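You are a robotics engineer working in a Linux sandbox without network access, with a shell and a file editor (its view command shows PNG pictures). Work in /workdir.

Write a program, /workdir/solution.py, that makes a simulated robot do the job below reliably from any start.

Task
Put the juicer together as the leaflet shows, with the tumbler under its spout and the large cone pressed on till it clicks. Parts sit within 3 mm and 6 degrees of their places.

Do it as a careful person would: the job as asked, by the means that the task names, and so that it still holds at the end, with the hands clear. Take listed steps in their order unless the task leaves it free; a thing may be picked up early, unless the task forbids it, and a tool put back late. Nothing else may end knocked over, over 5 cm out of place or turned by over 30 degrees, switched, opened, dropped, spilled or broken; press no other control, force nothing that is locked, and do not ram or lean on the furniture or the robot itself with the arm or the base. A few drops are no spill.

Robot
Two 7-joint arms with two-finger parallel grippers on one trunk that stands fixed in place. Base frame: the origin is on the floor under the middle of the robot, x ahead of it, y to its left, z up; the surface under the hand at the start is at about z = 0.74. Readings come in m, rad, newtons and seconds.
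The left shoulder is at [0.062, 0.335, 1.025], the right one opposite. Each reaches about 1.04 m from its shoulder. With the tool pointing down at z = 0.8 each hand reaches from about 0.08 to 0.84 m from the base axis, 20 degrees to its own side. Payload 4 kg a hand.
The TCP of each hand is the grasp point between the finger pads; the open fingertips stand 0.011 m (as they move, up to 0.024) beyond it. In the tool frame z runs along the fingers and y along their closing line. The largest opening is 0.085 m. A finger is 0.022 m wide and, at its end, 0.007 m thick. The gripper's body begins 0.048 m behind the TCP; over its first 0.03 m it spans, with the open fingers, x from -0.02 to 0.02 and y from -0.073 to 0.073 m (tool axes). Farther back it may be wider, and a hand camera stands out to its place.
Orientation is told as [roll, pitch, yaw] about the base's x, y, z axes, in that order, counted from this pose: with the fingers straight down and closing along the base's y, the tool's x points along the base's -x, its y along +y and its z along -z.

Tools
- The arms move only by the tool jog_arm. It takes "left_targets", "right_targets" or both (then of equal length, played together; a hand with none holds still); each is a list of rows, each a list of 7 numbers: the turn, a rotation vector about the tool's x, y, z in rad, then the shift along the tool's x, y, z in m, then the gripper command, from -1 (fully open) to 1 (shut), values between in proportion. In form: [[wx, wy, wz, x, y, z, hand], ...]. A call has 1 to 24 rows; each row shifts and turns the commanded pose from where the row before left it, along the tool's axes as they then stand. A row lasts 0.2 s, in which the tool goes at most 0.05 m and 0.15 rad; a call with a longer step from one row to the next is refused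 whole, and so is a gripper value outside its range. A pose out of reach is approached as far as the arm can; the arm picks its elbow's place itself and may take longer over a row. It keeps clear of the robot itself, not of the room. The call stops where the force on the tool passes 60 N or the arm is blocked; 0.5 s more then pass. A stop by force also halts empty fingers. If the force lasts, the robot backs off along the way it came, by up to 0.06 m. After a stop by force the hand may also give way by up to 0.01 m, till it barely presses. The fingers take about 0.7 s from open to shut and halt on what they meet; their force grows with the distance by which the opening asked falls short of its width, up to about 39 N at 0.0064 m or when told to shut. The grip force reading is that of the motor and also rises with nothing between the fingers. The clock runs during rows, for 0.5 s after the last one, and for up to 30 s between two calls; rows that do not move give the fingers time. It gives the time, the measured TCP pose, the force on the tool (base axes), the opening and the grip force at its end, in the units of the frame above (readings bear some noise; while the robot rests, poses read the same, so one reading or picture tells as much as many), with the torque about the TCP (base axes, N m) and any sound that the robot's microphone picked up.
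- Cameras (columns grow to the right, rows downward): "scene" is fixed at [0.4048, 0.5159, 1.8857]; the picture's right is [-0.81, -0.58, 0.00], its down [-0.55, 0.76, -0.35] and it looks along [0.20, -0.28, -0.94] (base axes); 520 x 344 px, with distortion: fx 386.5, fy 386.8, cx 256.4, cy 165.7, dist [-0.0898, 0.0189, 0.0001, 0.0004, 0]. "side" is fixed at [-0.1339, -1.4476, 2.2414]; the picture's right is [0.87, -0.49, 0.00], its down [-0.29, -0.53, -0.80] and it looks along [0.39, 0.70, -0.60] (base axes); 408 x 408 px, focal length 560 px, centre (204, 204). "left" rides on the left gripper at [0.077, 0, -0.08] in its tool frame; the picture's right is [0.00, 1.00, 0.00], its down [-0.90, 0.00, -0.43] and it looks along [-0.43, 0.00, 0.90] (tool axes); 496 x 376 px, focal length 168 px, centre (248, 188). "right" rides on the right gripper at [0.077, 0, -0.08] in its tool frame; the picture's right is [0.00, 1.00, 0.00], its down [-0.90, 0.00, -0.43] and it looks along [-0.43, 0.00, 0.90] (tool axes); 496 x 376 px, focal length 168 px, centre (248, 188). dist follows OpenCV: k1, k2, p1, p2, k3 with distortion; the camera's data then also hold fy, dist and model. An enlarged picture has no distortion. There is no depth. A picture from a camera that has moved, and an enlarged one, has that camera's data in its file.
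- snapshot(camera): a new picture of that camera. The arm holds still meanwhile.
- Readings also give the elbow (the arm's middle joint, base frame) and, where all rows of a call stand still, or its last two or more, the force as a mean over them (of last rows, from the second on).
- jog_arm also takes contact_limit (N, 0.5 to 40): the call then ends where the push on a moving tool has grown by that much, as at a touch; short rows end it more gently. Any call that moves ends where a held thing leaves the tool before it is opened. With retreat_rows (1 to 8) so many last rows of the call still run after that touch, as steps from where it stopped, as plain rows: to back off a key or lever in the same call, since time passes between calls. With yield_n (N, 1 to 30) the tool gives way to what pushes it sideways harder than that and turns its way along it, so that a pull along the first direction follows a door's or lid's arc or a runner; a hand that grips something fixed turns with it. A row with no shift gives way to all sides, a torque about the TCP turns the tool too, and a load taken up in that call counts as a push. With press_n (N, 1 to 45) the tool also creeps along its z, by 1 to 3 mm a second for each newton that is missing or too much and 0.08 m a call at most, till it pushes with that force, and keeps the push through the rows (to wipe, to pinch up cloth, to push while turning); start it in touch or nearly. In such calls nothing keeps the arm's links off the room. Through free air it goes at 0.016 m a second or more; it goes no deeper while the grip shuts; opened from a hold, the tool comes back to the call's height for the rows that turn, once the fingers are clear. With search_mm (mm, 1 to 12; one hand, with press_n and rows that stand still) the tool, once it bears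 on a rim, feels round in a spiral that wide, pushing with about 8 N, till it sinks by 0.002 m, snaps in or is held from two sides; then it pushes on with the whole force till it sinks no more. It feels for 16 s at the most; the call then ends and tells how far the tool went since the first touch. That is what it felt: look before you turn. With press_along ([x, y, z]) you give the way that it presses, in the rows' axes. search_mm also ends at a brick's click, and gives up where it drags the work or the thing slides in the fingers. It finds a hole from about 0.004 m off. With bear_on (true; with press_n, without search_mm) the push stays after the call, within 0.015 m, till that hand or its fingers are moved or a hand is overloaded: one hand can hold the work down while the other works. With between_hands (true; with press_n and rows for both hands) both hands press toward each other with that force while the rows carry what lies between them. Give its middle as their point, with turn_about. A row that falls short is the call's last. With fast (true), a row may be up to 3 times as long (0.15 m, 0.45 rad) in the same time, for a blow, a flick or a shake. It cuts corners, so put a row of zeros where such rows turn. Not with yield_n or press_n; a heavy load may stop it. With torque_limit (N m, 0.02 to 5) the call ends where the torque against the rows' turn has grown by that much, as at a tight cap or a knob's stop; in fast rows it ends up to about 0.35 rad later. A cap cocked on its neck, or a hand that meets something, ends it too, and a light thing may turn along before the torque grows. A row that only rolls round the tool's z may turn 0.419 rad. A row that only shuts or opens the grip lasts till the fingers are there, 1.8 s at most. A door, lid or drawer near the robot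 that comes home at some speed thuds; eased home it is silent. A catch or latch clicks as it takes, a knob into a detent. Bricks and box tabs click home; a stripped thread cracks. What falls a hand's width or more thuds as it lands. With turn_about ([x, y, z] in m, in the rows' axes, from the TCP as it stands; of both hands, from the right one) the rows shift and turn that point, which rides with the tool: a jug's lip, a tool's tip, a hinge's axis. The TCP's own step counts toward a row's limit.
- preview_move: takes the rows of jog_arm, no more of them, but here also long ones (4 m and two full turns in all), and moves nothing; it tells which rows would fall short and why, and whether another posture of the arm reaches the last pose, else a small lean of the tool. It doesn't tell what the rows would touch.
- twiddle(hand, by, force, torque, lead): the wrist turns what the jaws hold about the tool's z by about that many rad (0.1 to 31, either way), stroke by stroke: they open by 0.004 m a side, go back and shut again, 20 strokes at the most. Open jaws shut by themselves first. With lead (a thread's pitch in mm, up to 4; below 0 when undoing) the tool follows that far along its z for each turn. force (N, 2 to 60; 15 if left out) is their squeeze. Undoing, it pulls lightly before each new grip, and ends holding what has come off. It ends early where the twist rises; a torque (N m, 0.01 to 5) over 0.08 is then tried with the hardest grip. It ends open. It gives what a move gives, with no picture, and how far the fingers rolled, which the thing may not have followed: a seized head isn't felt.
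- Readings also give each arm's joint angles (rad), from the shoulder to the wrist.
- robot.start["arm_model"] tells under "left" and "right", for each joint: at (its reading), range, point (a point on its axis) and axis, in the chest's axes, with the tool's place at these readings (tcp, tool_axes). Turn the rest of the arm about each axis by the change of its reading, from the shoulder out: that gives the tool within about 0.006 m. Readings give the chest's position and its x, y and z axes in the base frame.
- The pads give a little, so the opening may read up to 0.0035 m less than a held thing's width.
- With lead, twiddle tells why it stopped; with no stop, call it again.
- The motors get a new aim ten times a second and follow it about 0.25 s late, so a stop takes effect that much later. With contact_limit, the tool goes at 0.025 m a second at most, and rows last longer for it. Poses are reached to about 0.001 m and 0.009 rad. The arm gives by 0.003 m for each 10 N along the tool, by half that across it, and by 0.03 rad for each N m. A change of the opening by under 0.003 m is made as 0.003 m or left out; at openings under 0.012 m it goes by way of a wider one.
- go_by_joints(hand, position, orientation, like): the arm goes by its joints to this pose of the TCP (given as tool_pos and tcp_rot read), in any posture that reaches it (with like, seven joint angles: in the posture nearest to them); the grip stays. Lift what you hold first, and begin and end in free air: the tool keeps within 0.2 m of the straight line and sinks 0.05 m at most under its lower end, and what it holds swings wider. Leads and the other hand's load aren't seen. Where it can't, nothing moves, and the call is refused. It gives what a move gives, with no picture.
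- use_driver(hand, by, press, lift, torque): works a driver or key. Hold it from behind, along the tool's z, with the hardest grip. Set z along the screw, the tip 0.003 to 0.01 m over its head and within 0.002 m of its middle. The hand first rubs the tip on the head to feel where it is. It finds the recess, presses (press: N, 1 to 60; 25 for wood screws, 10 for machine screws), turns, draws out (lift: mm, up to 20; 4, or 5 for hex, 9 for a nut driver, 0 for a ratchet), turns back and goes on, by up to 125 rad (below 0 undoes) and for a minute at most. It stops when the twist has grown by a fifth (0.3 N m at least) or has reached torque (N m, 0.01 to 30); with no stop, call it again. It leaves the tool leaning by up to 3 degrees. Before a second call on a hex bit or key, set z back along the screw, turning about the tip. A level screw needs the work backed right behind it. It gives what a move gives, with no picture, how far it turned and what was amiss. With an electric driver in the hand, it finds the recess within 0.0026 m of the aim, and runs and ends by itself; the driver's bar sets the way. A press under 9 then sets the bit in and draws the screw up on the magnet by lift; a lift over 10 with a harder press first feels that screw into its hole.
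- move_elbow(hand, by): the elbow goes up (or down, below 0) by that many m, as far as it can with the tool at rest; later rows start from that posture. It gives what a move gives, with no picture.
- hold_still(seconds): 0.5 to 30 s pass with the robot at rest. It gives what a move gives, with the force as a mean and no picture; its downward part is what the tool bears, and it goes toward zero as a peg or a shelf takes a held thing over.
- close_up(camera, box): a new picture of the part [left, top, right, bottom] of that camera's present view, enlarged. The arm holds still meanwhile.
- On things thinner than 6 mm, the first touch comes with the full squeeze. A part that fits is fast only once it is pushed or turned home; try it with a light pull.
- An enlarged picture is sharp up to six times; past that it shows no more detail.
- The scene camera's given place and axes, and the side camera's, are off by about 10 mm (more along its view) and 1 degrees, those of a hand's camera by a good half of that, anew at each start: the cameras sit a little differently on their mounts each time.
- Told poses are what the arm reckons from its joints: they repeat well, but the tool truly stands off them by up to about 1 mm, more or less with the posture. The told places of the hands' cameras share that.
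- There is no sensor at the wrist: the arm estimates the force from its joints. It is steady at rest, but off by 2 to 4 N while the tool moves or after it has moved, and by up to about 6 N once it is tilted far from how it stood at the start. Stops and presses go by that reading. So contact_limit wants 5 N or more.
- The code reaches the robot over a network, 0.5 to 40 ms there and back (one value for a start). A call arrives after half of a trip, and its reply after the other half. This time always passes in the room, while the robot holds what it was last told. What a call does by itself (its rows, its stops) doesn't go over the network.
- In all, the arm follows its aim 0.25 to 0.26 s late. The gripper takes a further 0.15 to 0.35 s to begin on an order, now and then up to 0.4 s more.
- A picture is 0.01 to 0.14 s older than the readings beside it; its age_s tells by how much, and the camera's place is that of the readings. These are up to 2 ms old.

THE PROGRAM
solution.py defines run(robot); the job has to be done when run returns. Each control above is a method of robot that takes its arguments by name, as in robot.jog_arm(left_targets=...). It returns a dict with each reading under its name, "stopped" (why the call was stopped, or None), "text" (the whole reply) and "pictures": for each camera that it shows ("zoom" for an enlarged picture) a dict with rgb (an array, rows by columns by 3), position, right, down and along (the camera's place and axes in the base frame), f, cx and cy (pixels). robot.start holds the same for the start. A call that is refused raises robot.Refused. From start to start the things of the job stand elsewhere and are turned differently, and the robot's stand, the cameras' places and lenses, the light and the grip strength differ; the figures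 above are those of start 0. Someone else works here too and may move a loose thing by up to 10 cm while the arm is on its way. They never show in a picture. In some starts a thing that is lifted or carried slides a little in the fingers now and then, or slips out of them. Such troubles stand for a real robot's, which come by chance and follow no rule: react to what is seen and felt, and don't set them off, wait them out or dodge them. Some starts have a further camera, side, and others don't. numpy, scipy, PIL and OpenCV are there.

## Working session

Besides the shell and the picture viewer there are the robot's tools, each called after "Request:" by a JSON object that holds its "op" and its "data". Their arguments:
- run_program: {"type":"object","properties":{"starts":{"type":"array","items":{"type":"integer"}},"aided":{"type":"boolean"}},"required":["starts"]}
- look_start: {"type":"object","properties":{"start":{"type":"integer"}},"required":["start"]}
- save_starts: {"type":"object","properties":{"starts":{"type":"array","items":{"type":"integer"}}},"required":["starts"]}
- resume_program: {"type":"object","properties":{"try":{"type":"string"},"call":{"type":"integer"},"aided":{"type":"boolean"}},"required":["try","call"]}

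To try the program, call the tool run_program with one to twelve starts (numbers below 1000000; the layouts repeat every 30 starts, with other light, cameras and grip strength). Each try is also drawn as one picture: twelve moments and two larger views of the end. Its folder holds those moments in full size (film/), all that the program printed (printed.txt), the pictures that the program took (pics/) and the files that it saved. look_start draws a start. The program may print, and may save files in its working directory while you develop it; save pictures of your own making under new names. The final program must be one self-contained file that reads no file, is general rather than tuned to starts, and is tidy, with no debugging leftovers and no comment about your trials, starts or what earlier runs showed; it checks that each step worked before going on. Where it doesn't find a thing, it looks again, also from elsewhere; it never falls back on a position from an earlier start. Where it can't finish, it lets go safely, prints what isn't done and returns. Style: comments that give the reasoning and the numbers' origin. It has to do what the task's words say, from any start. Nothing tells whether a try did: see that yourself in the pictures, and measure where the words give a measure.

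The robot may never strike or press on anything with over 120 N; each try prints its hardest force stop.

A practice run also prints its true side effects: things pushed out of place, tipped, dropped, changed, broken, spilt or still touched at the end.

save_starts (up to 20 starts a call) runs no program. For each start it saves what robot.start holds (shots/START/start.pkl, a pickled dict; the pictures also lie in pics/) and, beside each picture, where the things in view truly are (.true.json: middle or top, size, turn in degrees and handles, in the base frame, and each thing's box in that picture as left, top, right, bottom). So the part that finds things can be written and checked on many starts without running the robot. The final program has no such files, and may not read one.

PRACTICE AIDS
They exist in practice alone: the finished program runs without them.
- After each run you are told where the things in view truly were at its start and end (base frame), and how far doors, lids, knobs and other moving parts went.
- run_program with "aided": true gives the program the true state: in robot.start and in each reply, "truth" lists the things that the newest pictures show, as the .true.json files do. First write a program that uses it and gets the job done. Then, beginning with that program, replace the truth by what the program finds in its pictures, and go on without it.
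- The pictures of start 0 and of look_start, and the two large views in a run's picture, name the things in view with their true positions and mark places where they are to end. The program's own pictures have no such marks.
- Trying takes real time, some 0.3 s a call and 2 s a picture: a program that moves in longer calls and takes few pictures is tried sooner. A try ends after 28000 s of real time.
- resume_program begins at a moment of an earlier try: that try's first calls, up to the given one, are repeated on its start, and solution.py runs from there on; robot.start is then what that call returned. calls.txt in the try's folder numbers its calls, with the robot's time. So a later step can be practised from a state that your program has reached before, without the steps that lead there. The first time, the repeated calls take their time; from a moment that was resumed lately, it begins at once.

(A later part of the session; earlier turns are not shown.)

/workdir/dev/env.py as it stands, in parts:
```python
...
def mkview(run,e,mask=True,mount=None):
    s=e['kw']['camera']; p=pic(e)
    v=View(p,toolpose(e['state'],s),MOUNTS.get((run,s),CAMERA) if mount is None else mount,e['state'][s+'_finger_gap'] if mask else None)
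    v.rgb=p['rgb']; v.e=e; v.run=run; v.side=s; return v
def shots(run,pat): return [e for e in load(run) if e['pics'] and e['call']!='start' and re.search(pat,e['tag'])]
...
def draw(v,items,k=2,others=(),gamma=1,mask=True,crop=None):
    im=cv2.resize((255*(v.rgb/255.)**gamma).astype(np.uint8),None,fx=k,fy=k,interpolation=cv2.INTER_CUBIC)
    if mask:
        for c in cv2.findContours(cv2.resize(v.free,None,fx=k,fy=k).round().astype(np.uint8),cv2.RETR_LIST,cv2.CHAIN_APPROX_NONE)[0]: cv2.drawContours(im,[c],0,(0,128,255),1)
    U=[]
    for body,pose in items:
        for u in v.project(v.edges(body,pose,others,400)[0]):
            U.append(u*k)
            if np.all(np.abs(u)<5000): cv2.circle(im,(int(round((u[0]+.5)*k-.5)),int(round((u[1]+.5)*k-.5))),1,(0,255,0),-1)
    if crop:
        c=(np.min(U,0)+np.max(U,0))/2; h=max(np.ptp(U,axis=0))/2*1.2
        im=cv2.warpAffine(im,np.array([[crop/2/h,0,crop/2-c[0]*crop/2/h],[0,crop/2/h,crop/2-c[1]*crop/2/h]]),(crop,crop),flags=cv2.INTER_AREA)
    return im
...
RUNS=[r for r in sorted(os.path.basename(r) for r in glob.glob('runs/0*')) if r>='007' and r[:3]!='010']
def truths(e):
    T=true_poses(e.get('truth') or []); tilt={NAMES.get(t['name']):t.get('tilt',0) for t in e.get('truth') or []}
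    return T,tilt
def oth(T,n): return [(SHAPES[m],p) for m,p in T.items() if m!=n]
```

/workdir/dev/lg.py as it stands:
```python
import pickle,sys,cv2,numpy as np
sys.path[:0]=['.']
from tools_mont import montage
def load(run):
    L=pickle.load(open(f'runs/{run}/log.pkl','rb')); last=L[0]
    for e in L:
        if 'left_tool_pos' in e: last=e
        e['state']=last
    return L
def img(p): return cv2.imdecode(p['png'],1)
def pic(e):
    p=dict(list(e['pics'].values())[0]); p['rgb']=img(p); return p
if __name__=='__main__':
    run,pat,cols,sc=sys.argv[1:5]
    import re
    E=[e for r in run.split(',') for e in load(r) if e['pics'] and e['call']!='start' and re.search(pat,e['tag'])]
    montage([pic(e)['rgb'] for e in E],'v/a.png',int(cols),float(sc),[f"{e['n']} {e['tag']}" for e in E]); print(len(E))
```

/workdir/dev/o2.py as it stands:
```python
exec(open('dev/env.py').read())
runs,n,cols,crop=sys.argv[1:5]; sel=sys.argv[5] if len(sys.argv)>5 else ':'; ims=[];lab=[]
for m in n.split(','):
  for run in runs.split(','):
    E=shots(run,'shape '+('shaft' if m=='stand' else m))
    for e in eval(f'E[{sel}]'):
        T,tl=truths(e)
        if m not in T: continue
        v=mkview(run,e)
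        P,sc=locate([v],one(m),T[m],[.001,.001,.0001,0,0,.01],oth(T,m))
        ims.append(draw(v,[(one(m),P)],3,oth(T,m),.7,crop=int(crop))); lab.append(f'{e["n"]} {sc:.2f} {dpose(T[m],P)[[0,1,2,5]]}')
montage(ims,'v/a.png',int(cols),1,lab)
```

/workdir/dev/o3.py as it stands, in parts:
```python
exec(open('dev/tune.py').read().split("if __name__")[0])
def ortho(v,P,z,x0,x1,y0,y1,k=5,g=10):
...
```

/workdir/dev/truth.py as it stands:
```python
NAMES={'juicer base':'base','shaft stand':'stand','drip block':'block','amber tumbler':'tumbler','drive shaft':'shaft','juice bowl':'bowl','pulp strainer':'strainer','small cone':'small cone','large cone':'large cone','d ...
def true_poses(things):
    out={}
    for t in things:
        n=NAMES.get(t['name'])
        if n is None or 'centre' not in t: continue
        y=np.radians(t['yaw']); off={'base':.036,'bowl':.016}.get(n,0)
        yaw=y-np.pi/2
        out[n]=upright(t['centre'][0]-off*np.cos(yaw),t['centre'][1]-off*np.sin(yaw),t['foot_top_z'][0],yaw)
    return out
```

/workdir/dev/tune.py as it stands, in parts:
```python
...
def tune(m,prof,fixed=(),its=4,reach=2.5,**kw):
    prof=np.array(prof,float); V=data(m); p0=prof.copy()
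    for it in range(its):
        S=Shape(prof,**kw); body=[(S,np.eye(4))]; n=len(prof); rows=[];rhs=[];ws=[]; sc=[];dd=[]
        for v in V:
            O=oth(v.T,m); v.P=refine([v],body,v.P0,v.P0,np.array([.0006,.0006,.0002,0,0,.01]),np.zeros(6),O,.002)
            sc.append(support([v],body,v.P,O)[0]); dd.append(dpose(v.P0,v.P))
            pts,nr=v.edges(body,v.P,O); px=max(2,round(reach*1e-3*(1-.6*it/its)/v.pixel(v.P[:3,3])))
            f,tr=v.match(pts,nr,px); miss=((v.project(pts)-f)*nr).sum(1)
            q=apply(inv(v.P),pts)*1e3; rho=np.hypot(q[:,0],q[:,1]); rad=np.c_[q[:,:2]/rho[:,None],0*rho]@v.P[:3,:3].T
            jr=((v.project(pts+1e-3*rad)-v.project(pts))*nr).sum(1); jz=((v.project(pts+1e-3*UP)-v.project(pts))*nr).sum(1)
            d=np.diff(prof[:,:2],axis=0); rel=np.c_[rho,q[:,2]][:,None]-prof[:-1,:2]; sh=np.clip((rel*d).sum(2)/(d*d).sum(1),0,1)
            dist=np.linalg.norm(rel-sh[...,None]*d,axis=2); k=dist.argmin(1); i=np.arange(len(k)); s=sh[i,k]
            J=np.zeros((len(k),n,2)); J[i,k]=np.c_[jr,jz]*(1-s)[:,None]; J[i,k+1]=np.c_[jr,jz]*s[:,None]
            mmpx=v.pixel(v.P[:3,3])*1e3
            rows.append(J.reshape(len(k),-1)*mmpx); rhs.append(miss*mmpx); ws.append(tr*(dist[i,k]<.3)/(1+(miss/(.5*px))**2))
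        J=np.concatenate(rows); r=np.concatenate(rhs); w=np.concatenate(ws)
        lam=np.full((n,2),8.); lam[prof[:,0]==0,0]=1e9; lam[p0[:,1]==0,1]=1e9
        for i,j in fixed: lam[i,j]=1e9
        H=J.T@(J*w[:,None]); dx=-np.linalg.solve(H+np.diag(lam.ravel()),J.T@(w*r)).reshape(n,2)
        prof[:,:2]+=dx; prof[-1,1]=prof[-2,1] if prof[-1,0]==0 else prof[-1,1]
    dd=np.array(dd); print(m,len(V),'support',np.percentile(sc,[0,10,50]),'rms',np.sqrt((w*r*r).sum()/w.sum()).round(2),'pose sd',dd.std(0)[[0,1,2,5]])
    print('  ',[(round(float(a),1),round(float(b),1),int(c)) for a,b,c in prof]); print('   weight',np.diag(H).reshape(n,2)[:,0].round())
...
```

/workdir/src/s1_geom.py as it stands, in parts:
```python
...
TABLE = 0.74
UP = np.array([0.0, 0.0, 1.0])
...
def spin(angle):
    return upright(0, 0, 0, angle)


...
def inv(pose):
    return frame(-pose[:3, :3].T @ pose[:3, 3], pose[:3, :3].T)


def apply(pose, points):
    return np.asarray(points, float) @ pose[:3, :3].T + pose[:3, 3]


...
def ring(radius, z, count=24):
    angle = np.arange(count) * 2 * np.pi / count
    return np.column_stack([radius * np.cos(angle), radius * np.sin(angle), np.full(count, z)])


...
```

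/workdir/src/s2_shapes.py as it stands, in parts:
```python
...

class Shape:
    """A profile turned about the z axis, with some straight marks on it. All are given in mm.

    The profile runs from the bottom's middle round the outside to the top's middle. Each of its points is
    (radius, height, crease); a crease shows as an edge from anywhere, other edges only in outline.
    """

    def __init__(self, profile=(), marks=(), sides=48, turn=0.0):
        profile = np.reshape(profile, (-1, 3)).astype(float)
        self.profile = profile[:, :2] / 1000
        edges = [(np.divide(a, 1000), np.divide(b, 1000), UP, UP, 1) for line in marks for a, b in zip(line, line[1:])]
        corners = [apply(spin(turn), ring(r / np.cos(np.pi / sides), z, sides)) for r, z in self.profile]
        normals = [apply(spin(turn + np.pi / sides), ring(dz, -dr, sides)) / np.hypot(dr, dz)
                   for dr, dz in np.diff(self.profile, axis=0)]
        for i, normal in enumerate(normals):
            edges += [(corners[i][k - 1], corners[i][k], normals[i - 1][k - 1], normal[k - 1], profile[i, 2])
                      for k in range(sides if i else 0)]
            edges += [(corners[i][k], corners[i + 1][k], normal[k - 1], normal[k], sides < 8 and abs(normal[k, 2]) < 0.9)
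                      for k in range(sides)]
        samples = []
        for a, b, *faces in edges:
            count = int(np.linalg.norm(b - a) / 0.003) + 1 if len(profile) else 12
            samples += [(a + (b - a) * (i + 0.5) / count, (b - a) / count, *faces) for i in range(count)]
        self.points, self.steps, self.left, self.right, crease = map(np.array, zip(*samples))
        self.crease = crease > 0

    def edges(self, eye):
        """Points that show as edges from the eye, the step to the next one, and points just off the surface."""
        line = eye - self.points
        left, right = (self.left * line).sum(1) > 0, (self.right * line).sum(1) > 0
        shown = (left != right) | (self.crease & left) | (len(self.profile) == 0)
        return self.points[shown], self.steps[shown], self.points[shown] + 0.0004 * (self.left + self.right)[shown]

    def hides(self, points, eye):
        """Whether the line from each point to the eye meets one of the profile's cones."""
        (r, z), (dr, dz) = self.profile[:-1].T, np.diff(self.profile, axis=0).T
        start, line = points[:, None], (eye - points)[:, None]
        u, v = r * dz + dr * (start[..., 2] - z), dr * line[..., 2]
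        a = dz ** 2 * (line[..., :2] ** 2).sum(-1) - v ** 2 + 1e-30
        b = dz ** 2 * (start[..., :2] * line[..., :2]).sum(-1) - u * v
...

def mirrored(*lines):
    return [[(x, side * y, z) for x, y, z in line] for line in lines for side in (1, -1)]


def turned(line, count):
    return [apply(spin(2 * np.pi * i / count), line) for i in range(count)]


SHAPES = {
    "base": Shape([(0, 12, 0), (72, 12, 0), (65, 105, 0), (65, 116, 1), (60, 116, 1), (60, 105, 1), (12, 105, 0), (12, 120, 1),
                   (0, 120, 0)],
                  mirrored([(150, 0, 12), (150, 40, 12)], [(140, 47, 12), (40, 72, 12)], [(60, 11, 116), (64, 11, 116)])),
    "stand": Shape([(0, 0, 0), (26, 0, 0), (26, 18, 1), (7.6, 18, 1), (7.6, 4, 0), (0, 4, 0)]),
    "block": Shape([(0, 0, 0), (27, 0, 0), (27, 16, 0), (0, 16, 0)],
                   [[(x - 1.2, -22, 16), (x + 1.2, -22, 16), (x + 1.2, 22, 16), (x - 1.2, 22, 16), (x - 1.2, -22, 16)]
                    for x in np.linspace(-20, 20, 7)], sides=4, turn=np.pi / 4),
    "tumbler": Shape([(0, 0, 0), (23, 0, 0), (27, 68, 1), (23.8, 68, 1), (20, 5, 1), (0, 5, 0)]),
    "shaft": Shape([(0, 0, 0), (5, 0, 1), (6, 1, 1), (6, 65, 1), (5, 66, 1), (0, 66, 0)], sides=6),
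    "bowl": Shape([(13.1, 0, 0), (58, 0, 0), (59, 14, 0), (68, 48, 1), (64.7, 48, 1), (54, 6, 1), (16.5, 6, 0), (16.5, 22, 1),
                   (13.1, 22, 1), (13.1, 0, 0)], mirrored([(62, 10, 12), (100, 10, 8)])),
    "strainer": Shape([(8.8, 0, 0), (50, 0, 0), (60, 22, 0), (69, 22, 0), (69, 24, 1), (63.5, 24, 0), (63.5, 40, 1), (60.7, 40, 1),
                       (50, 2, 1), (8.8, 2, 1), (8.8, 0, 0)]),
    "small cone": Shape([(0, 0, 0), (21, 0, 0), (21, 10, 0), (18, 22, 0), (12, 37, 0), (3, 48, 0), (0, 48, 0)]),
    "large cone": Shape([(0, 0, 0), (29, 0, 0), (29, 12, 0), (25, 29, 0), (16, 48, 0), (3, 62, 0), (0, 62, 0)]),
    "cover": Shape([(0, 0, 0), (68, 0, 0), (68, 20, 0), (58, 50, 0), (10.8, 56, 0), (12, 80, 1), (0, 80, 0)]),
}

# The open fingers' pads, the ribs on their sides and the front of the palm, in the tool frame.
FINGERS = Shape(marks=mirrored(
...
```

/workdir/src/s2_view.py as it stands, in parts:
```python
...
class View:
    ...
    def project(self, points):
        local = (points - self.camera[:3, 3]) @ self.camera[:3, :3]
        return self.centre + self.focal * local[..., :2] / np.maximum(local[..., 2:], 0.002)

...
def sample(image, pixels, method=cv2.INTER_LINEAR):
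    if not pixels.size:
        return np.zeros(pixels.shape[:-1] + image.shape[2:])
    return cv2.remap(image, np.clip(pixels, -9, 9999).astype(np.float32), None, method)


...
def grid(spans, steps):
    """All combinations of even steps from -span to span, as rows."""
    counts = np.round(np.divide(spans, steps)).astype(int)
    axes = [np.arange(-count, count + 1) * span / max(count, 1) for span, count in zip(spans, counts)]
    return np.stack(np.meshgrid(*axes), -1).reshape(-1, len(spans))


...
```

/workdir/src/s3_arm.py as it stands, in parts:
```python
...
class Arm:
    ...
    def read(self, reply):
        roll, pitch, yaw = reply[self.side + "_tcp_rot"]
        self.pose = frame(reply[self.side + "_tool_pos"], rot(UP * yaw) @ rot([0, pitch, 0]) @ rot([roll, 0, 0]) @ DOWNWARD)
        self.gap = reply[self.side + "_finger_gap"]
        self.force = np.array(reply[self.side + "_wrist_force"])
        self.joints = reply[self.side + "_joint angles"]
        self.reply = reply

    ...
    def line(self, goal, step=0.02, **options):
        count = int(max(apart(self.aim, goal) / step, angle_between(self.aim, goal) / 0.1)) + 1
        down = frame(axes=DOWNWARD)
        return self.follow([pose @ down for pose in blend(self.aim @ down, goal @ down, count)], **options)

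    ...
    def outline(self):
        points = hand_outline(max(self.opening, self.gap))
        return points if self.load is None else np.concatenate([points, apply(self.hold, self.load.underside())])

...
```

View /workdir/v/a.png

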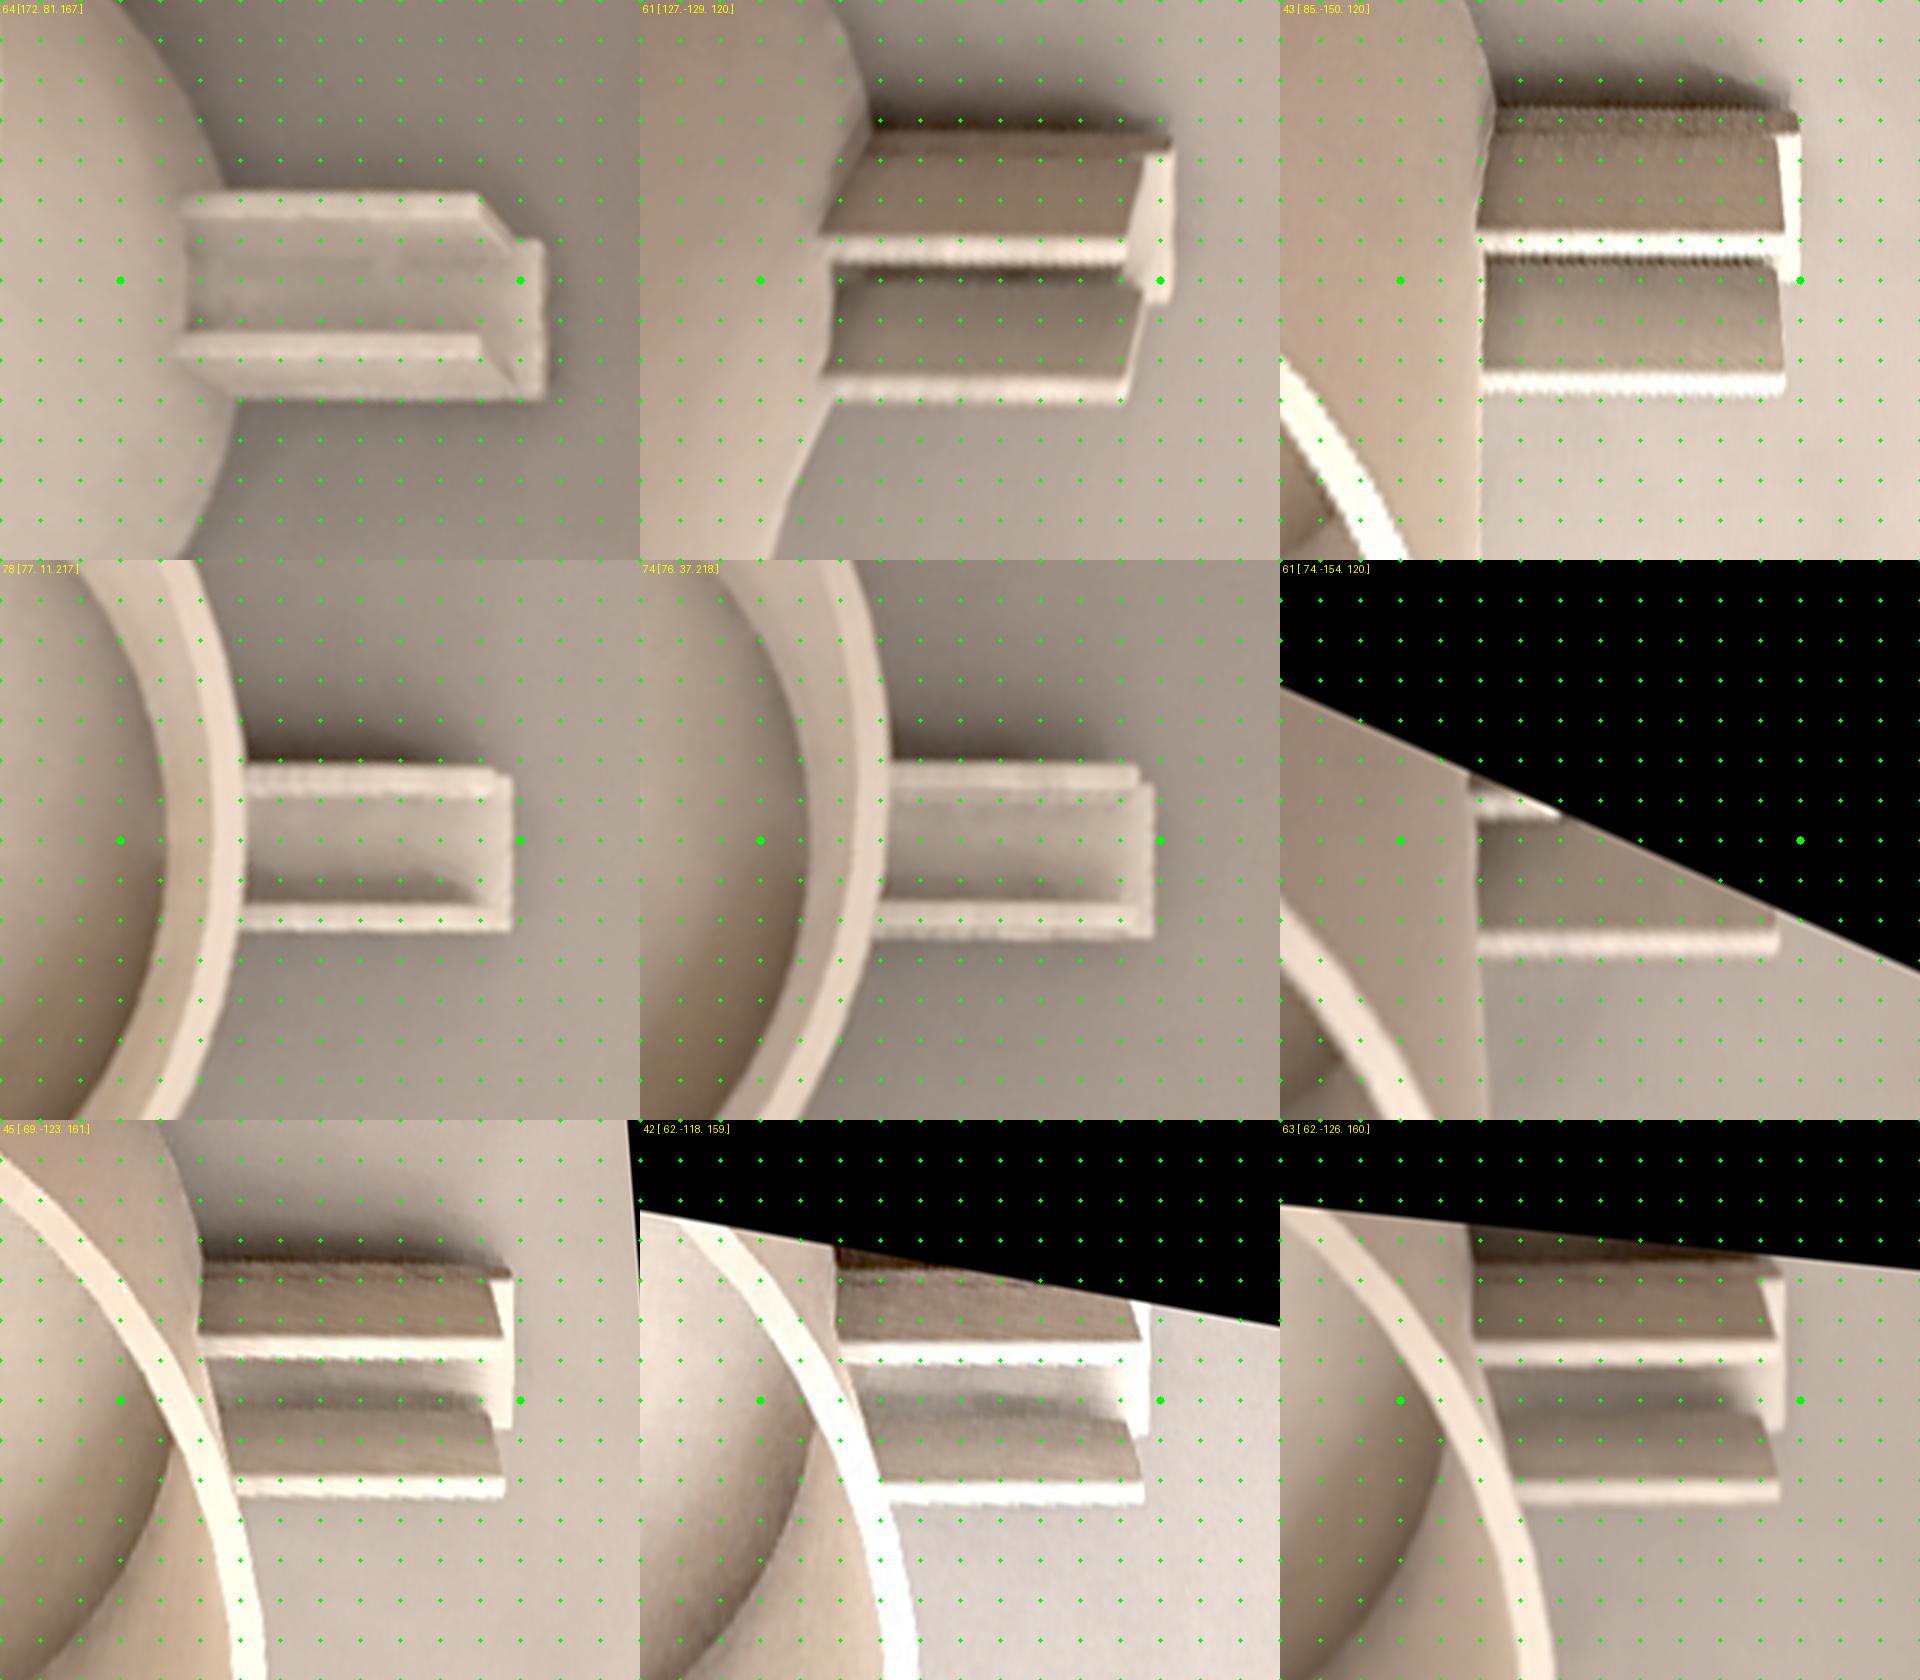

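```bash
cd /workdir; python - <<'E'
s=open('src/s2_shapes.py').read()
a=s.index('class Shape:'); b=s.index('    def edges(')
s=s[:a]+'''class Shape:
    """A profile turned about the z axis, with upright walls and flat marks. All are given in mm.

    The profile runs from the bottom's middle round the outside to the top's middle. Each of its points is
    (radius, height, crease); a crease shows as an edge from anywhere, other edges only in outline.
    A wall is a line of (x, y, top) that stands on z = 0, with its material to the left.
    """

    def __init__(self, profile=(), walls=(), marks=(), sides=48, turn=0.0):
        profile = np.reshape(profile, (-1, 3)).astype(float)
        self.profile = profile[:, :2] / 1000
        edges = []      # (from, to, normals of the two faces that meet there, crease)
        corners = [apply(spin(turn), ring(r / np.cos(np.pi / sides), z, sides)) for r, z, _ in profile]
        normals = [apply(spin(turn + np.pi / sides), ring(dz, -dr, sides)) / np.hypot(dr, dz)
                   for dr, dz, _ in np.diff(profile, axis=0)]
        for i, normal in enumerate(normals):
            edges += [(corners[i][k - 1], corners[i][k], normals[i - 1][k - 1], normal[k - 1], profile[i, 2])
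                      for k in range(sides if i else 0)]
            edges += [(corners[i][k], corners[i + 1][k], normal[k - 1], normal[k], sides < 8 and abs(normal[k, 2]) < 0.9)
                      for k in range(sides)]
        for a, b in (np.array(pair, float) for line in walls for pair in zip(line, line[1:])):
            outward = np.cross(b - a, UP) / np.linalg.norm(b - a)
            edges += [(a, b, UP, outward, 0), (a * [1, 1, 0], b * [1, 1, 0], -UP, outward, 0)]
        edges += [(*np.array(pair, float), UP, UP, 1) for line in marks for pair in zip(line, line[1:])]
        spacing, samples = profile[:, 0].max(initial=12) / 15, []
        for a, b, *faces in edges:
            count = int(np.linalg.norm(b - a) / spacing) + 1
            samples += [((a + (b - a) * (i + 0.5) / count) / 1000, (b - a) / count / 1000, *faces) for i in range(count)]
        self.points, self.steps, self.left, self.right, crease = map(np.array, zip(*samples))
        self.crease = crease > 0

'''+s[b:]
a=s.index('def mirrored'); b=s.index('# The open fingers')
s=s[:a]+'''def mirrored(*lines):
    return [[(x, side * y, z) for x, y, z in line[::side]] for line in lines for side in (1, -1)]


# The numbers were fitted to calibrated hand-camera pictures of each part from many sides.
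SHAPES = {
    "base": Shape([(0, 14, 0), (72, 14, 0), (66, 105, 0), (66, 116, 1), (60.4, 116, 1), (60.4, 105, 0), (11.8, 105, 0),
                   (11.8, 120, 1), (0, 120, 0)],
                  mirrored([(150, 0, 13), (150, 41, 13)], [(145, 46.6, 13), (30, 78, 13), (-30, 78, 13)]),
                  mirrored([(60, 11.3, 116), (65, 11.3, 116)], [(7.2, 0, 120), (3.6, 6.2, 120), (-3.6, 6.2, 120), (-7.2, 0, 120)])),
    "stand": Shape([(0, 0, 0), (25.9, 0, 0), (25.9, 18, 1), (7.7, 18, 1), (7.7, 4, 0), (0, 4, 0)]),
    "block": Shape([(0, 0, 0), (26.8, 0, 0), (26.8, 15.5, 0), (25.8, 16, 0), (0, 16, 0)], sides=4, turn=np.pi / 4,
                   marks=[[(x - 1.2, -22, 16), (x + 1.2, -22, 16), (x + 1.2, 22, 16), (x - 1.2, 22, 16), (x - 1.2, -22, 16)]
                          for x in np.linspace(-20, 20, 7)]),
    "tumbler": Shape([(0, 0, 0), (23.3, 0, 0), (27, 67.6, 0), (25.4, 68.6, 1), (23.9, 67.7, 1), (19.8, 3.3, 1), (0, 3.3, 0)]),
    "shaft": Shape([(0, 0, 0), (5, 0, 1), (6, 1, 1), (6, 65, 1), (5, 66, 1), (0, 66, 0)], sides=6),
    "bowl": Shape([(13, 0, 0), (59, 0, 0), (60.3, 14, 0), (68, 48, 1), (64.7, 48, 1), (56.7, 4, 1), (16.5, 4, 0), (16.5, 22, 1),
                   (13, 22, 1), (13, 0, 0)], mirrored([(100, 0, 3), (100, 9, 3)], [(97, 10, 13), (61, 10, 13)]),
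                  mirrored([(61, 7, 13), (96, 7, 13)])),
    "strainer": Shape([(8.8, 0, 0), (56, 0, 0), (61, 22, 0), (69, 22, 0), (69, 24.4, 1), (63.9, 24.4, 0), (63.9, 40, 1),
                       (60.8, 40, 1), (53.5, 3.4, 1), (8.8, 3.4, 1), (8.8, 0, 0)]),
    "small cone": Shape([(0, 0, 0), (21, 0, 0), (21, 12, 0), (17, 27.7, 0), (10.2, 41.2, 0), (3.2, 47.8, 0), (0, 47.8, 0)]),
    "large cone": Shape([(0, 0, 0), (29, 0, 0), (29, 12, 0), (24.3, 30.2, 0), (16, 45.9, 0), (3.4, 61.5, 0), (0, 61.5, 0)]),
    "cover": Shape([(0, 0, 0), (67.8, 0, 0), (67.8, 42, 0), (62.2, 53.2, 0), (10.6, 58.5, 1), (11, 73.5, 0), (11.8, 78.6, 0),
                    (10.5, 80, 0), (0, 80, 0)]),
}

'''+s[b:]
open('src/s2_shapes.py','w').write(s)
s=open('dev/tune.py').read()
s=s.replace("rad=np.c_[q[:,:2]/rho[:,None],0*rho]@v.P[:3,:3].T","""rad=np.c_[q[:,:2]/rho[:,None],0*rho]
            if 'sides' in kw:
                N=apply(spin(kw.get('turn',0)+np.pi/kw['sides']),ring(1,0,kw['sides'])); rho=(q@N.T).max(1); rad=N[(q@N.T).argmax(1)]
            rad=rad@v.P[:3,:3].T""")
s=s.replace("np.array([.0006,.0006,.0002,0,0,.01])","np.array([.0006,.0006,.0002,.02*(m=='shaft'),.02*(m=='shaft'),.02])")
open('dev/tune.py','w').write(s)
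E
cat > dev/t3.py <<'E'
exec(open('dev/tune.py').read().split("\nif __name__")[0])
tune('shaft',[(0,0,0),(5,0,1),(6,1,1),(6,65,1),(5,66,1),(0,66,0)],reach=.6,sides=6)
tune('block',[(0, 0, 0), (26.8, 0, 0), (26.8, 15.5, 0), (25.8, 16, 0), (0, 16, 0)],reach=1.2,sides=4,turn=np.pi/4,marks=[[(x - 1.2, -22, 16), (x + 1.2, -22, 16), (x + 1.2, 22, 16), (x - 1.2, 22, 16), (x - 1.2, -22, 16)] for x in np.linspace(-20, 20, 7)])
E
python dev/t3.py; sed -i 's/\[.001,.001,.0001,0,0,.01\]/[.001,.001,.0001,0,0,.02]/' dev/o2.py; sed -i 's/,1,(0,255,0),-1)$/,2,(0,255,0),-1)/' dev/env.py; python dev/o2.py 012_start4 'base,shaft,block,bowl' 4 490 1:12:3
```

```text
shaft 14 support [0.65 0.68 0.74] rms 0.08 pose sd [0.29 0.41 0.04 0.16]
   [(0.0, 0.0, 0), (5.0, -0.0, 1), (6.1, 1.0, 1), (6.0, 64.8, 1), (4.7, 66.4, 1), (-0.0, 66.0, 0)]
   weight [   0.    0.  170. 1430.  755.    0.]
block 16 support [0.8  0.83 0.88] rms 0.11 pose sd [0.37 0.48 0.1  0.36]
   [(0.0, 0.0, 0), (26.3, 0.0, 0), (26.9, 14.5, 0), (25.8, 15.7, 0), (-0.0, 16.1, 0)]
   weight [  0. 227. 538. 796. 319.]
```

View /workdir/v/a.png

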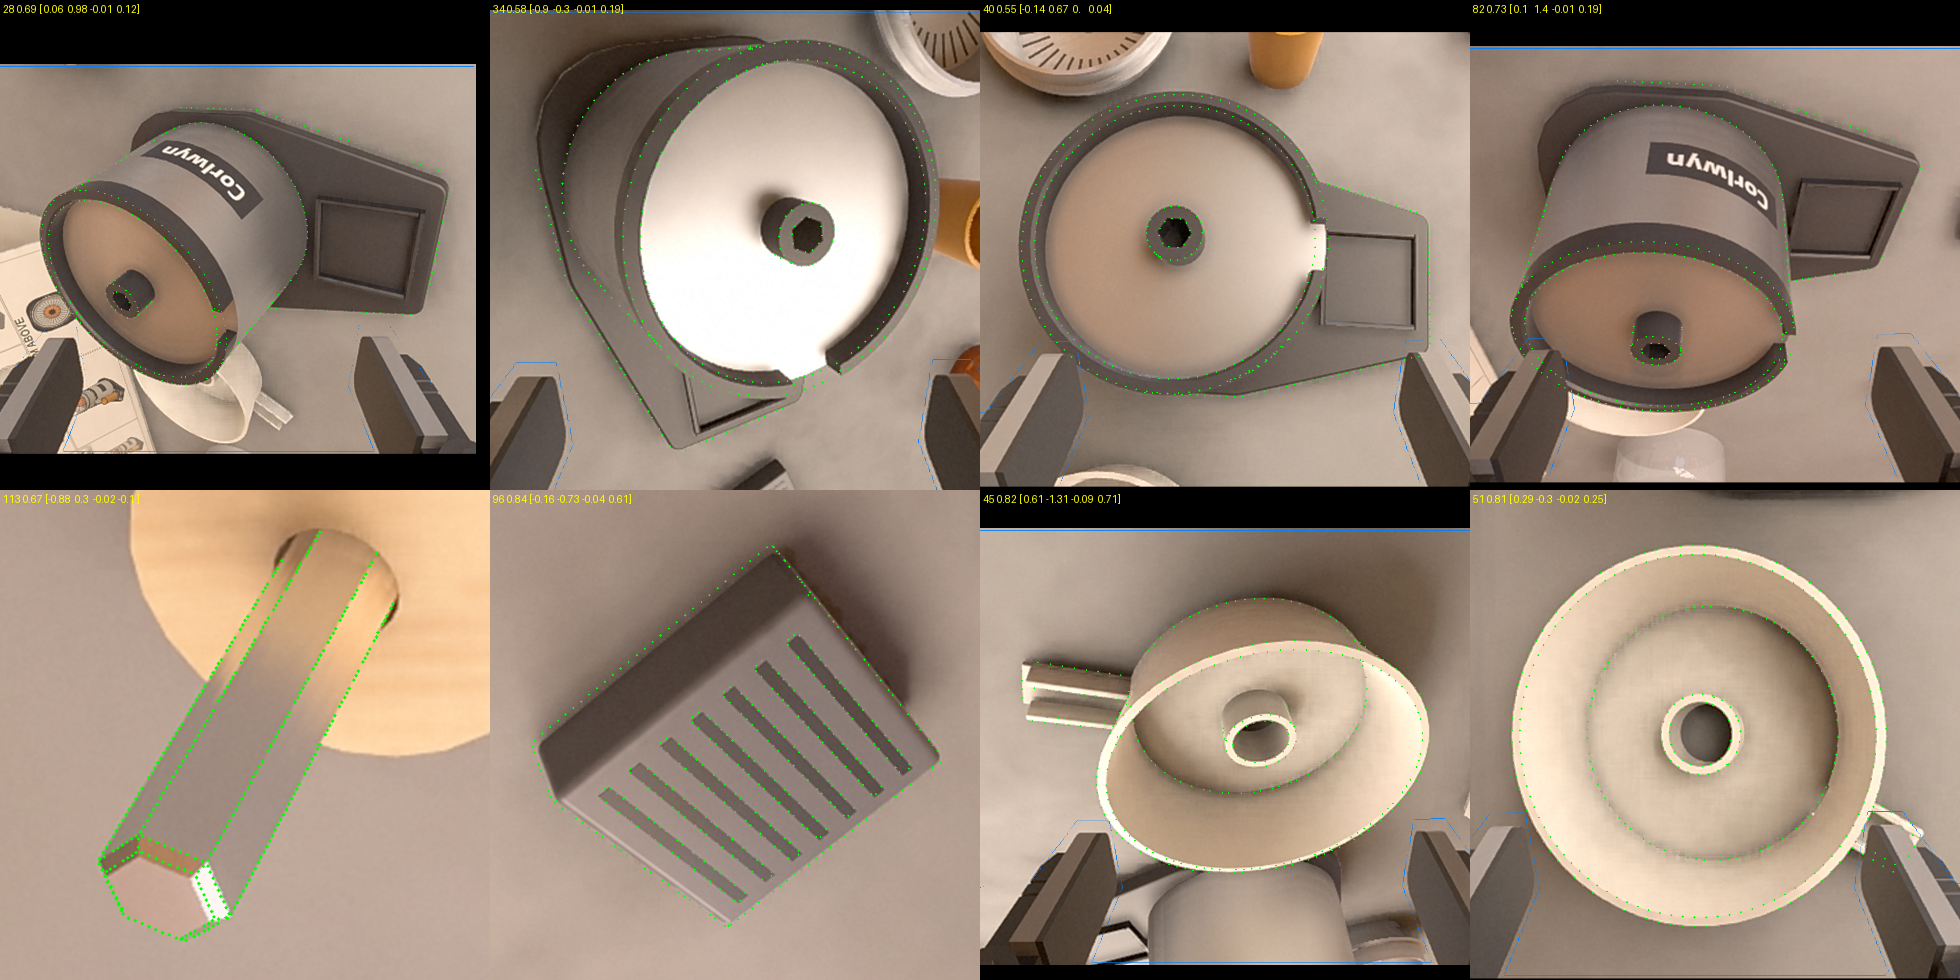

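```bash
cd /workdir; python - <<'E'
s=open('src/s2_shapes.py').read()
s=s.replace("A wall is a line of (x, y, top) that stands on z = 0, with its material to the left.","A wall is a line of (x, y, bottom, top) with its material to the left.")
s=s.replace('''        for a, b in (np.array(pair, float) for line in walls for pair in zip(line, line[1:])):
            outward = np.cross(b - a, UP) / np.linalg.norm(b - a)
            edges += [(a, b, UP, outward, 0), (a * [1, 1, 0], b * [1, 1, 0], -UP, outward, 0)]
''','''        for ends in (np.array(pair, float) for line in walls for pair in zip(line, line[1:])):
            along = ends[1, :3] - ends[0, :3]
            outward = np.cross(along, UP) / np.linalg.norm(along)
            edges += [(*ends[:, :3], -UP, outward, 0), (*ends[:, [0, 1, 3]], UP, outward, 0)]
''')
s=s.replace("[[(x, side * y, z) for x, y, z in line[::side]]","[[(x, side * y, *z) for x, y, *z in line[::side]]")
s=s.replace('''[(0, 14, 0), (72, 14, 0), (66, 105, 0), (66, 116, 1), (60.4, 116, 1), (60.4, 105, 0), (11.8, 105, 0),
                   (11.8, 120, 1), (0, 120, 0)],
                  mirrored([(150, 0, 13), (150, 41, 13)], [(145, 46.6, 13), (30, 78, 13), (-30, 78, 13)]),''','''[(0, 14, 0), (72, 14, 0), (66, 105, 1), (66, 116, 0), (60.4, 116, 0), (60.4, 105, 1), (11.8, 105, 1),
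                   (11.8, 120, 0), (0, 120, 0)],
                  mirrored([(150, 0, 2, 12), (150, 41, 2, 12)], [(145, 46.6, 2, 12), (30, 77.5, 2, 12), (-30, 77.5, 2, 12)]),''')
s=s.replace("mirrored([(100, 0, 3), (100, 9, 3)], [(97, 10, 13), (61, 10, 13)])","mirrored([(100, 0, 0, 3), (100, 9, 0, 3)], [(97, 10, 0, 13), (61, 10, 0, 13)])")
s=s.replace("[(0, 0, 0), (26.8, 0, 0), (26.8, 15.5, 0), (25.8, 16, 0), (0, 16, 0)], sides=4, turn=np.pi / 4,\n                   marks","[(0, 0, 0), (25.6, 0, 0), (26.9, 1.5, 0), (26.9, 14.5, 0), (25.6, 16, 0), (0, 16, 0)],\n                   sides=4, turn=np.pi / 4, marks")
s=s.replace("[(0, 0, 0), (5, 0, 1), (6, 1, 1), (6, 65, 1), (5, 66, 1), (0, 66, 0)]","[(0, 0, 0), (4.7, 0, 1), (6, 1.3, 1), (6, 64.7, 1), (4.7, 66, 1), (0, 66, 0)]")
open('src/s2_shapes.py','w').write(s)
E
cat > dev/t4.py <<'E'
exec(open('dev/env.py').read())
S={}
PT={'base':ring(.063,.116,12),'stand':ring(.019,.018,12),'block':np.r_[ring(.018,.016,8),ring(.008,.016,4)],'tumbler':np.r_[ring(.02,.06,8),ring(.01,.05,4)],'bowl':np.r_[ring(.04,.01,8),ring(.06,.04,8)],'strainer':np.r_[ring(.022,.003,8)],
'small cone':np.r_[ring(.012,.015,8),ring(.005,.03,4)],'large cone':np.r_[ring(.016,.02,8),ring(.006,.04,4)],'cover':ring(.04,.03,12),'knob':ring(.005,.072,6)}
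for run in RUNS:
    for e in shots(run,'^survey'):
        v=mkview(run,e); T,_=truths(e); img=cv2.GaussianBlur(v.rgb.astype(np.float32),(0,0),.8)+2
        g=grid([.2,.4],.01)+[.58,.08]; u=v.project(np.c_[g,np.full(len(g),TABLE)])[None]
        ok=sample(v.free,u)[0]>.9; tb=np.median(sample(img,u)[0][ok],0)
        for n,pts in PT.items():
            m='cover' if n=='knob' else n
            if m not in T: continue
            w=apply(T[m],pts); u=v.project(w)[None]
            if sample(v.free,u).min()<.9 or any(s.hides(apply(inv(p),w),apply(inv(p),v.camera[:3,3])).any() for s,p in oth(T,m) if s is not SHAPES['shaft']): continue
            c=np.log(np.median(sample(img,u)[0],0)/tb); S.setdefault(n,[]).append([c.mean(),c[0]-c[1],c[1]-c[2]])
        S.setdefault('table',[]).append([np.log(tb).mean(),np.log(tb[0]/tb[1]),np.log(tb[1]/tb[2])])
for n,a in S.items():
    a=np.array(a); print(f'{n:11}',len(a),*[np.percentile(a[:,i],[0,3,50,97,100]) for i in range(3)])
E
python dev/t4.py
```

```text
base        60 [-1.13 -1.02 -0.89 -0.3  -0.08] [-0.05 -0.01  0.06  0.13  0.14] [-0.07 -0.07  0.01  0.1   0.11]
block       91 [-0.65 -0.64 -0.36  0.01  0.05] [-0.04 -0.04 -0.01  0.03  0.04] [-0.08 -0.07 -0.05 -0.02 -0.01]
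bowl        67 [0.05 0.06 0.19 0.29 0.32] [-0.04 -0.03  0.01  0.03  0.04] [0.01 0.03 0.05 0.07 0.08]
small cone  84 [-0.71 -0.62 -0.22  0.09  0.15] [-0.12  0.05  0.12  0.25  0.25] [0.76 1.   1.39 1.62 1.66]
cover       69 [0.08 0.1  0.19 0.32 0.33] [-0.09 -0.08 -0.03  0.    0.01] [-0.17 -0.17 -0.05 -0.    0.  ]
knob        69 [-1.22 -1.21 -1.05 -0.83 -0.68] [-0.04  0.01  0.07  0.12  0.12] [-0.17 -0.08 -0.    0.04  0.05]
table       144 [4.49 4.63 4.8  5.11 5.2 ] [0.1  0.1  0.15 0.2  0.22] [0.07 0.08 0.13 0.19 0.21]
tumbler     85 [-1.77 -1.71 -1.05 -0.44 -0.27] [0.25 0.35 0.55 0.81 0.9 ] [0.95 1.   1.51 2.35 2.57]
strainer    83 [-0.18 -0.15  0.    0.11  0.14] [-0.    0.01  0.07  0.15  0.17] [-0.02 -0.01  0.05  0.11  0.14]
large cone  98 [-0.86 -0.81 -0.53 -0.12 -0.04] [0.33 0.43 0.69 0.79 0.82] [0.52 0.58 1.18 1.52 1.7 ]
stand       79 [0.17 0.22 0.31 0.42 0.47] [-0.15 -0.06  0.1   0.13  0.15] [-0.01  0.12  0.25  0.29  0.32]
```

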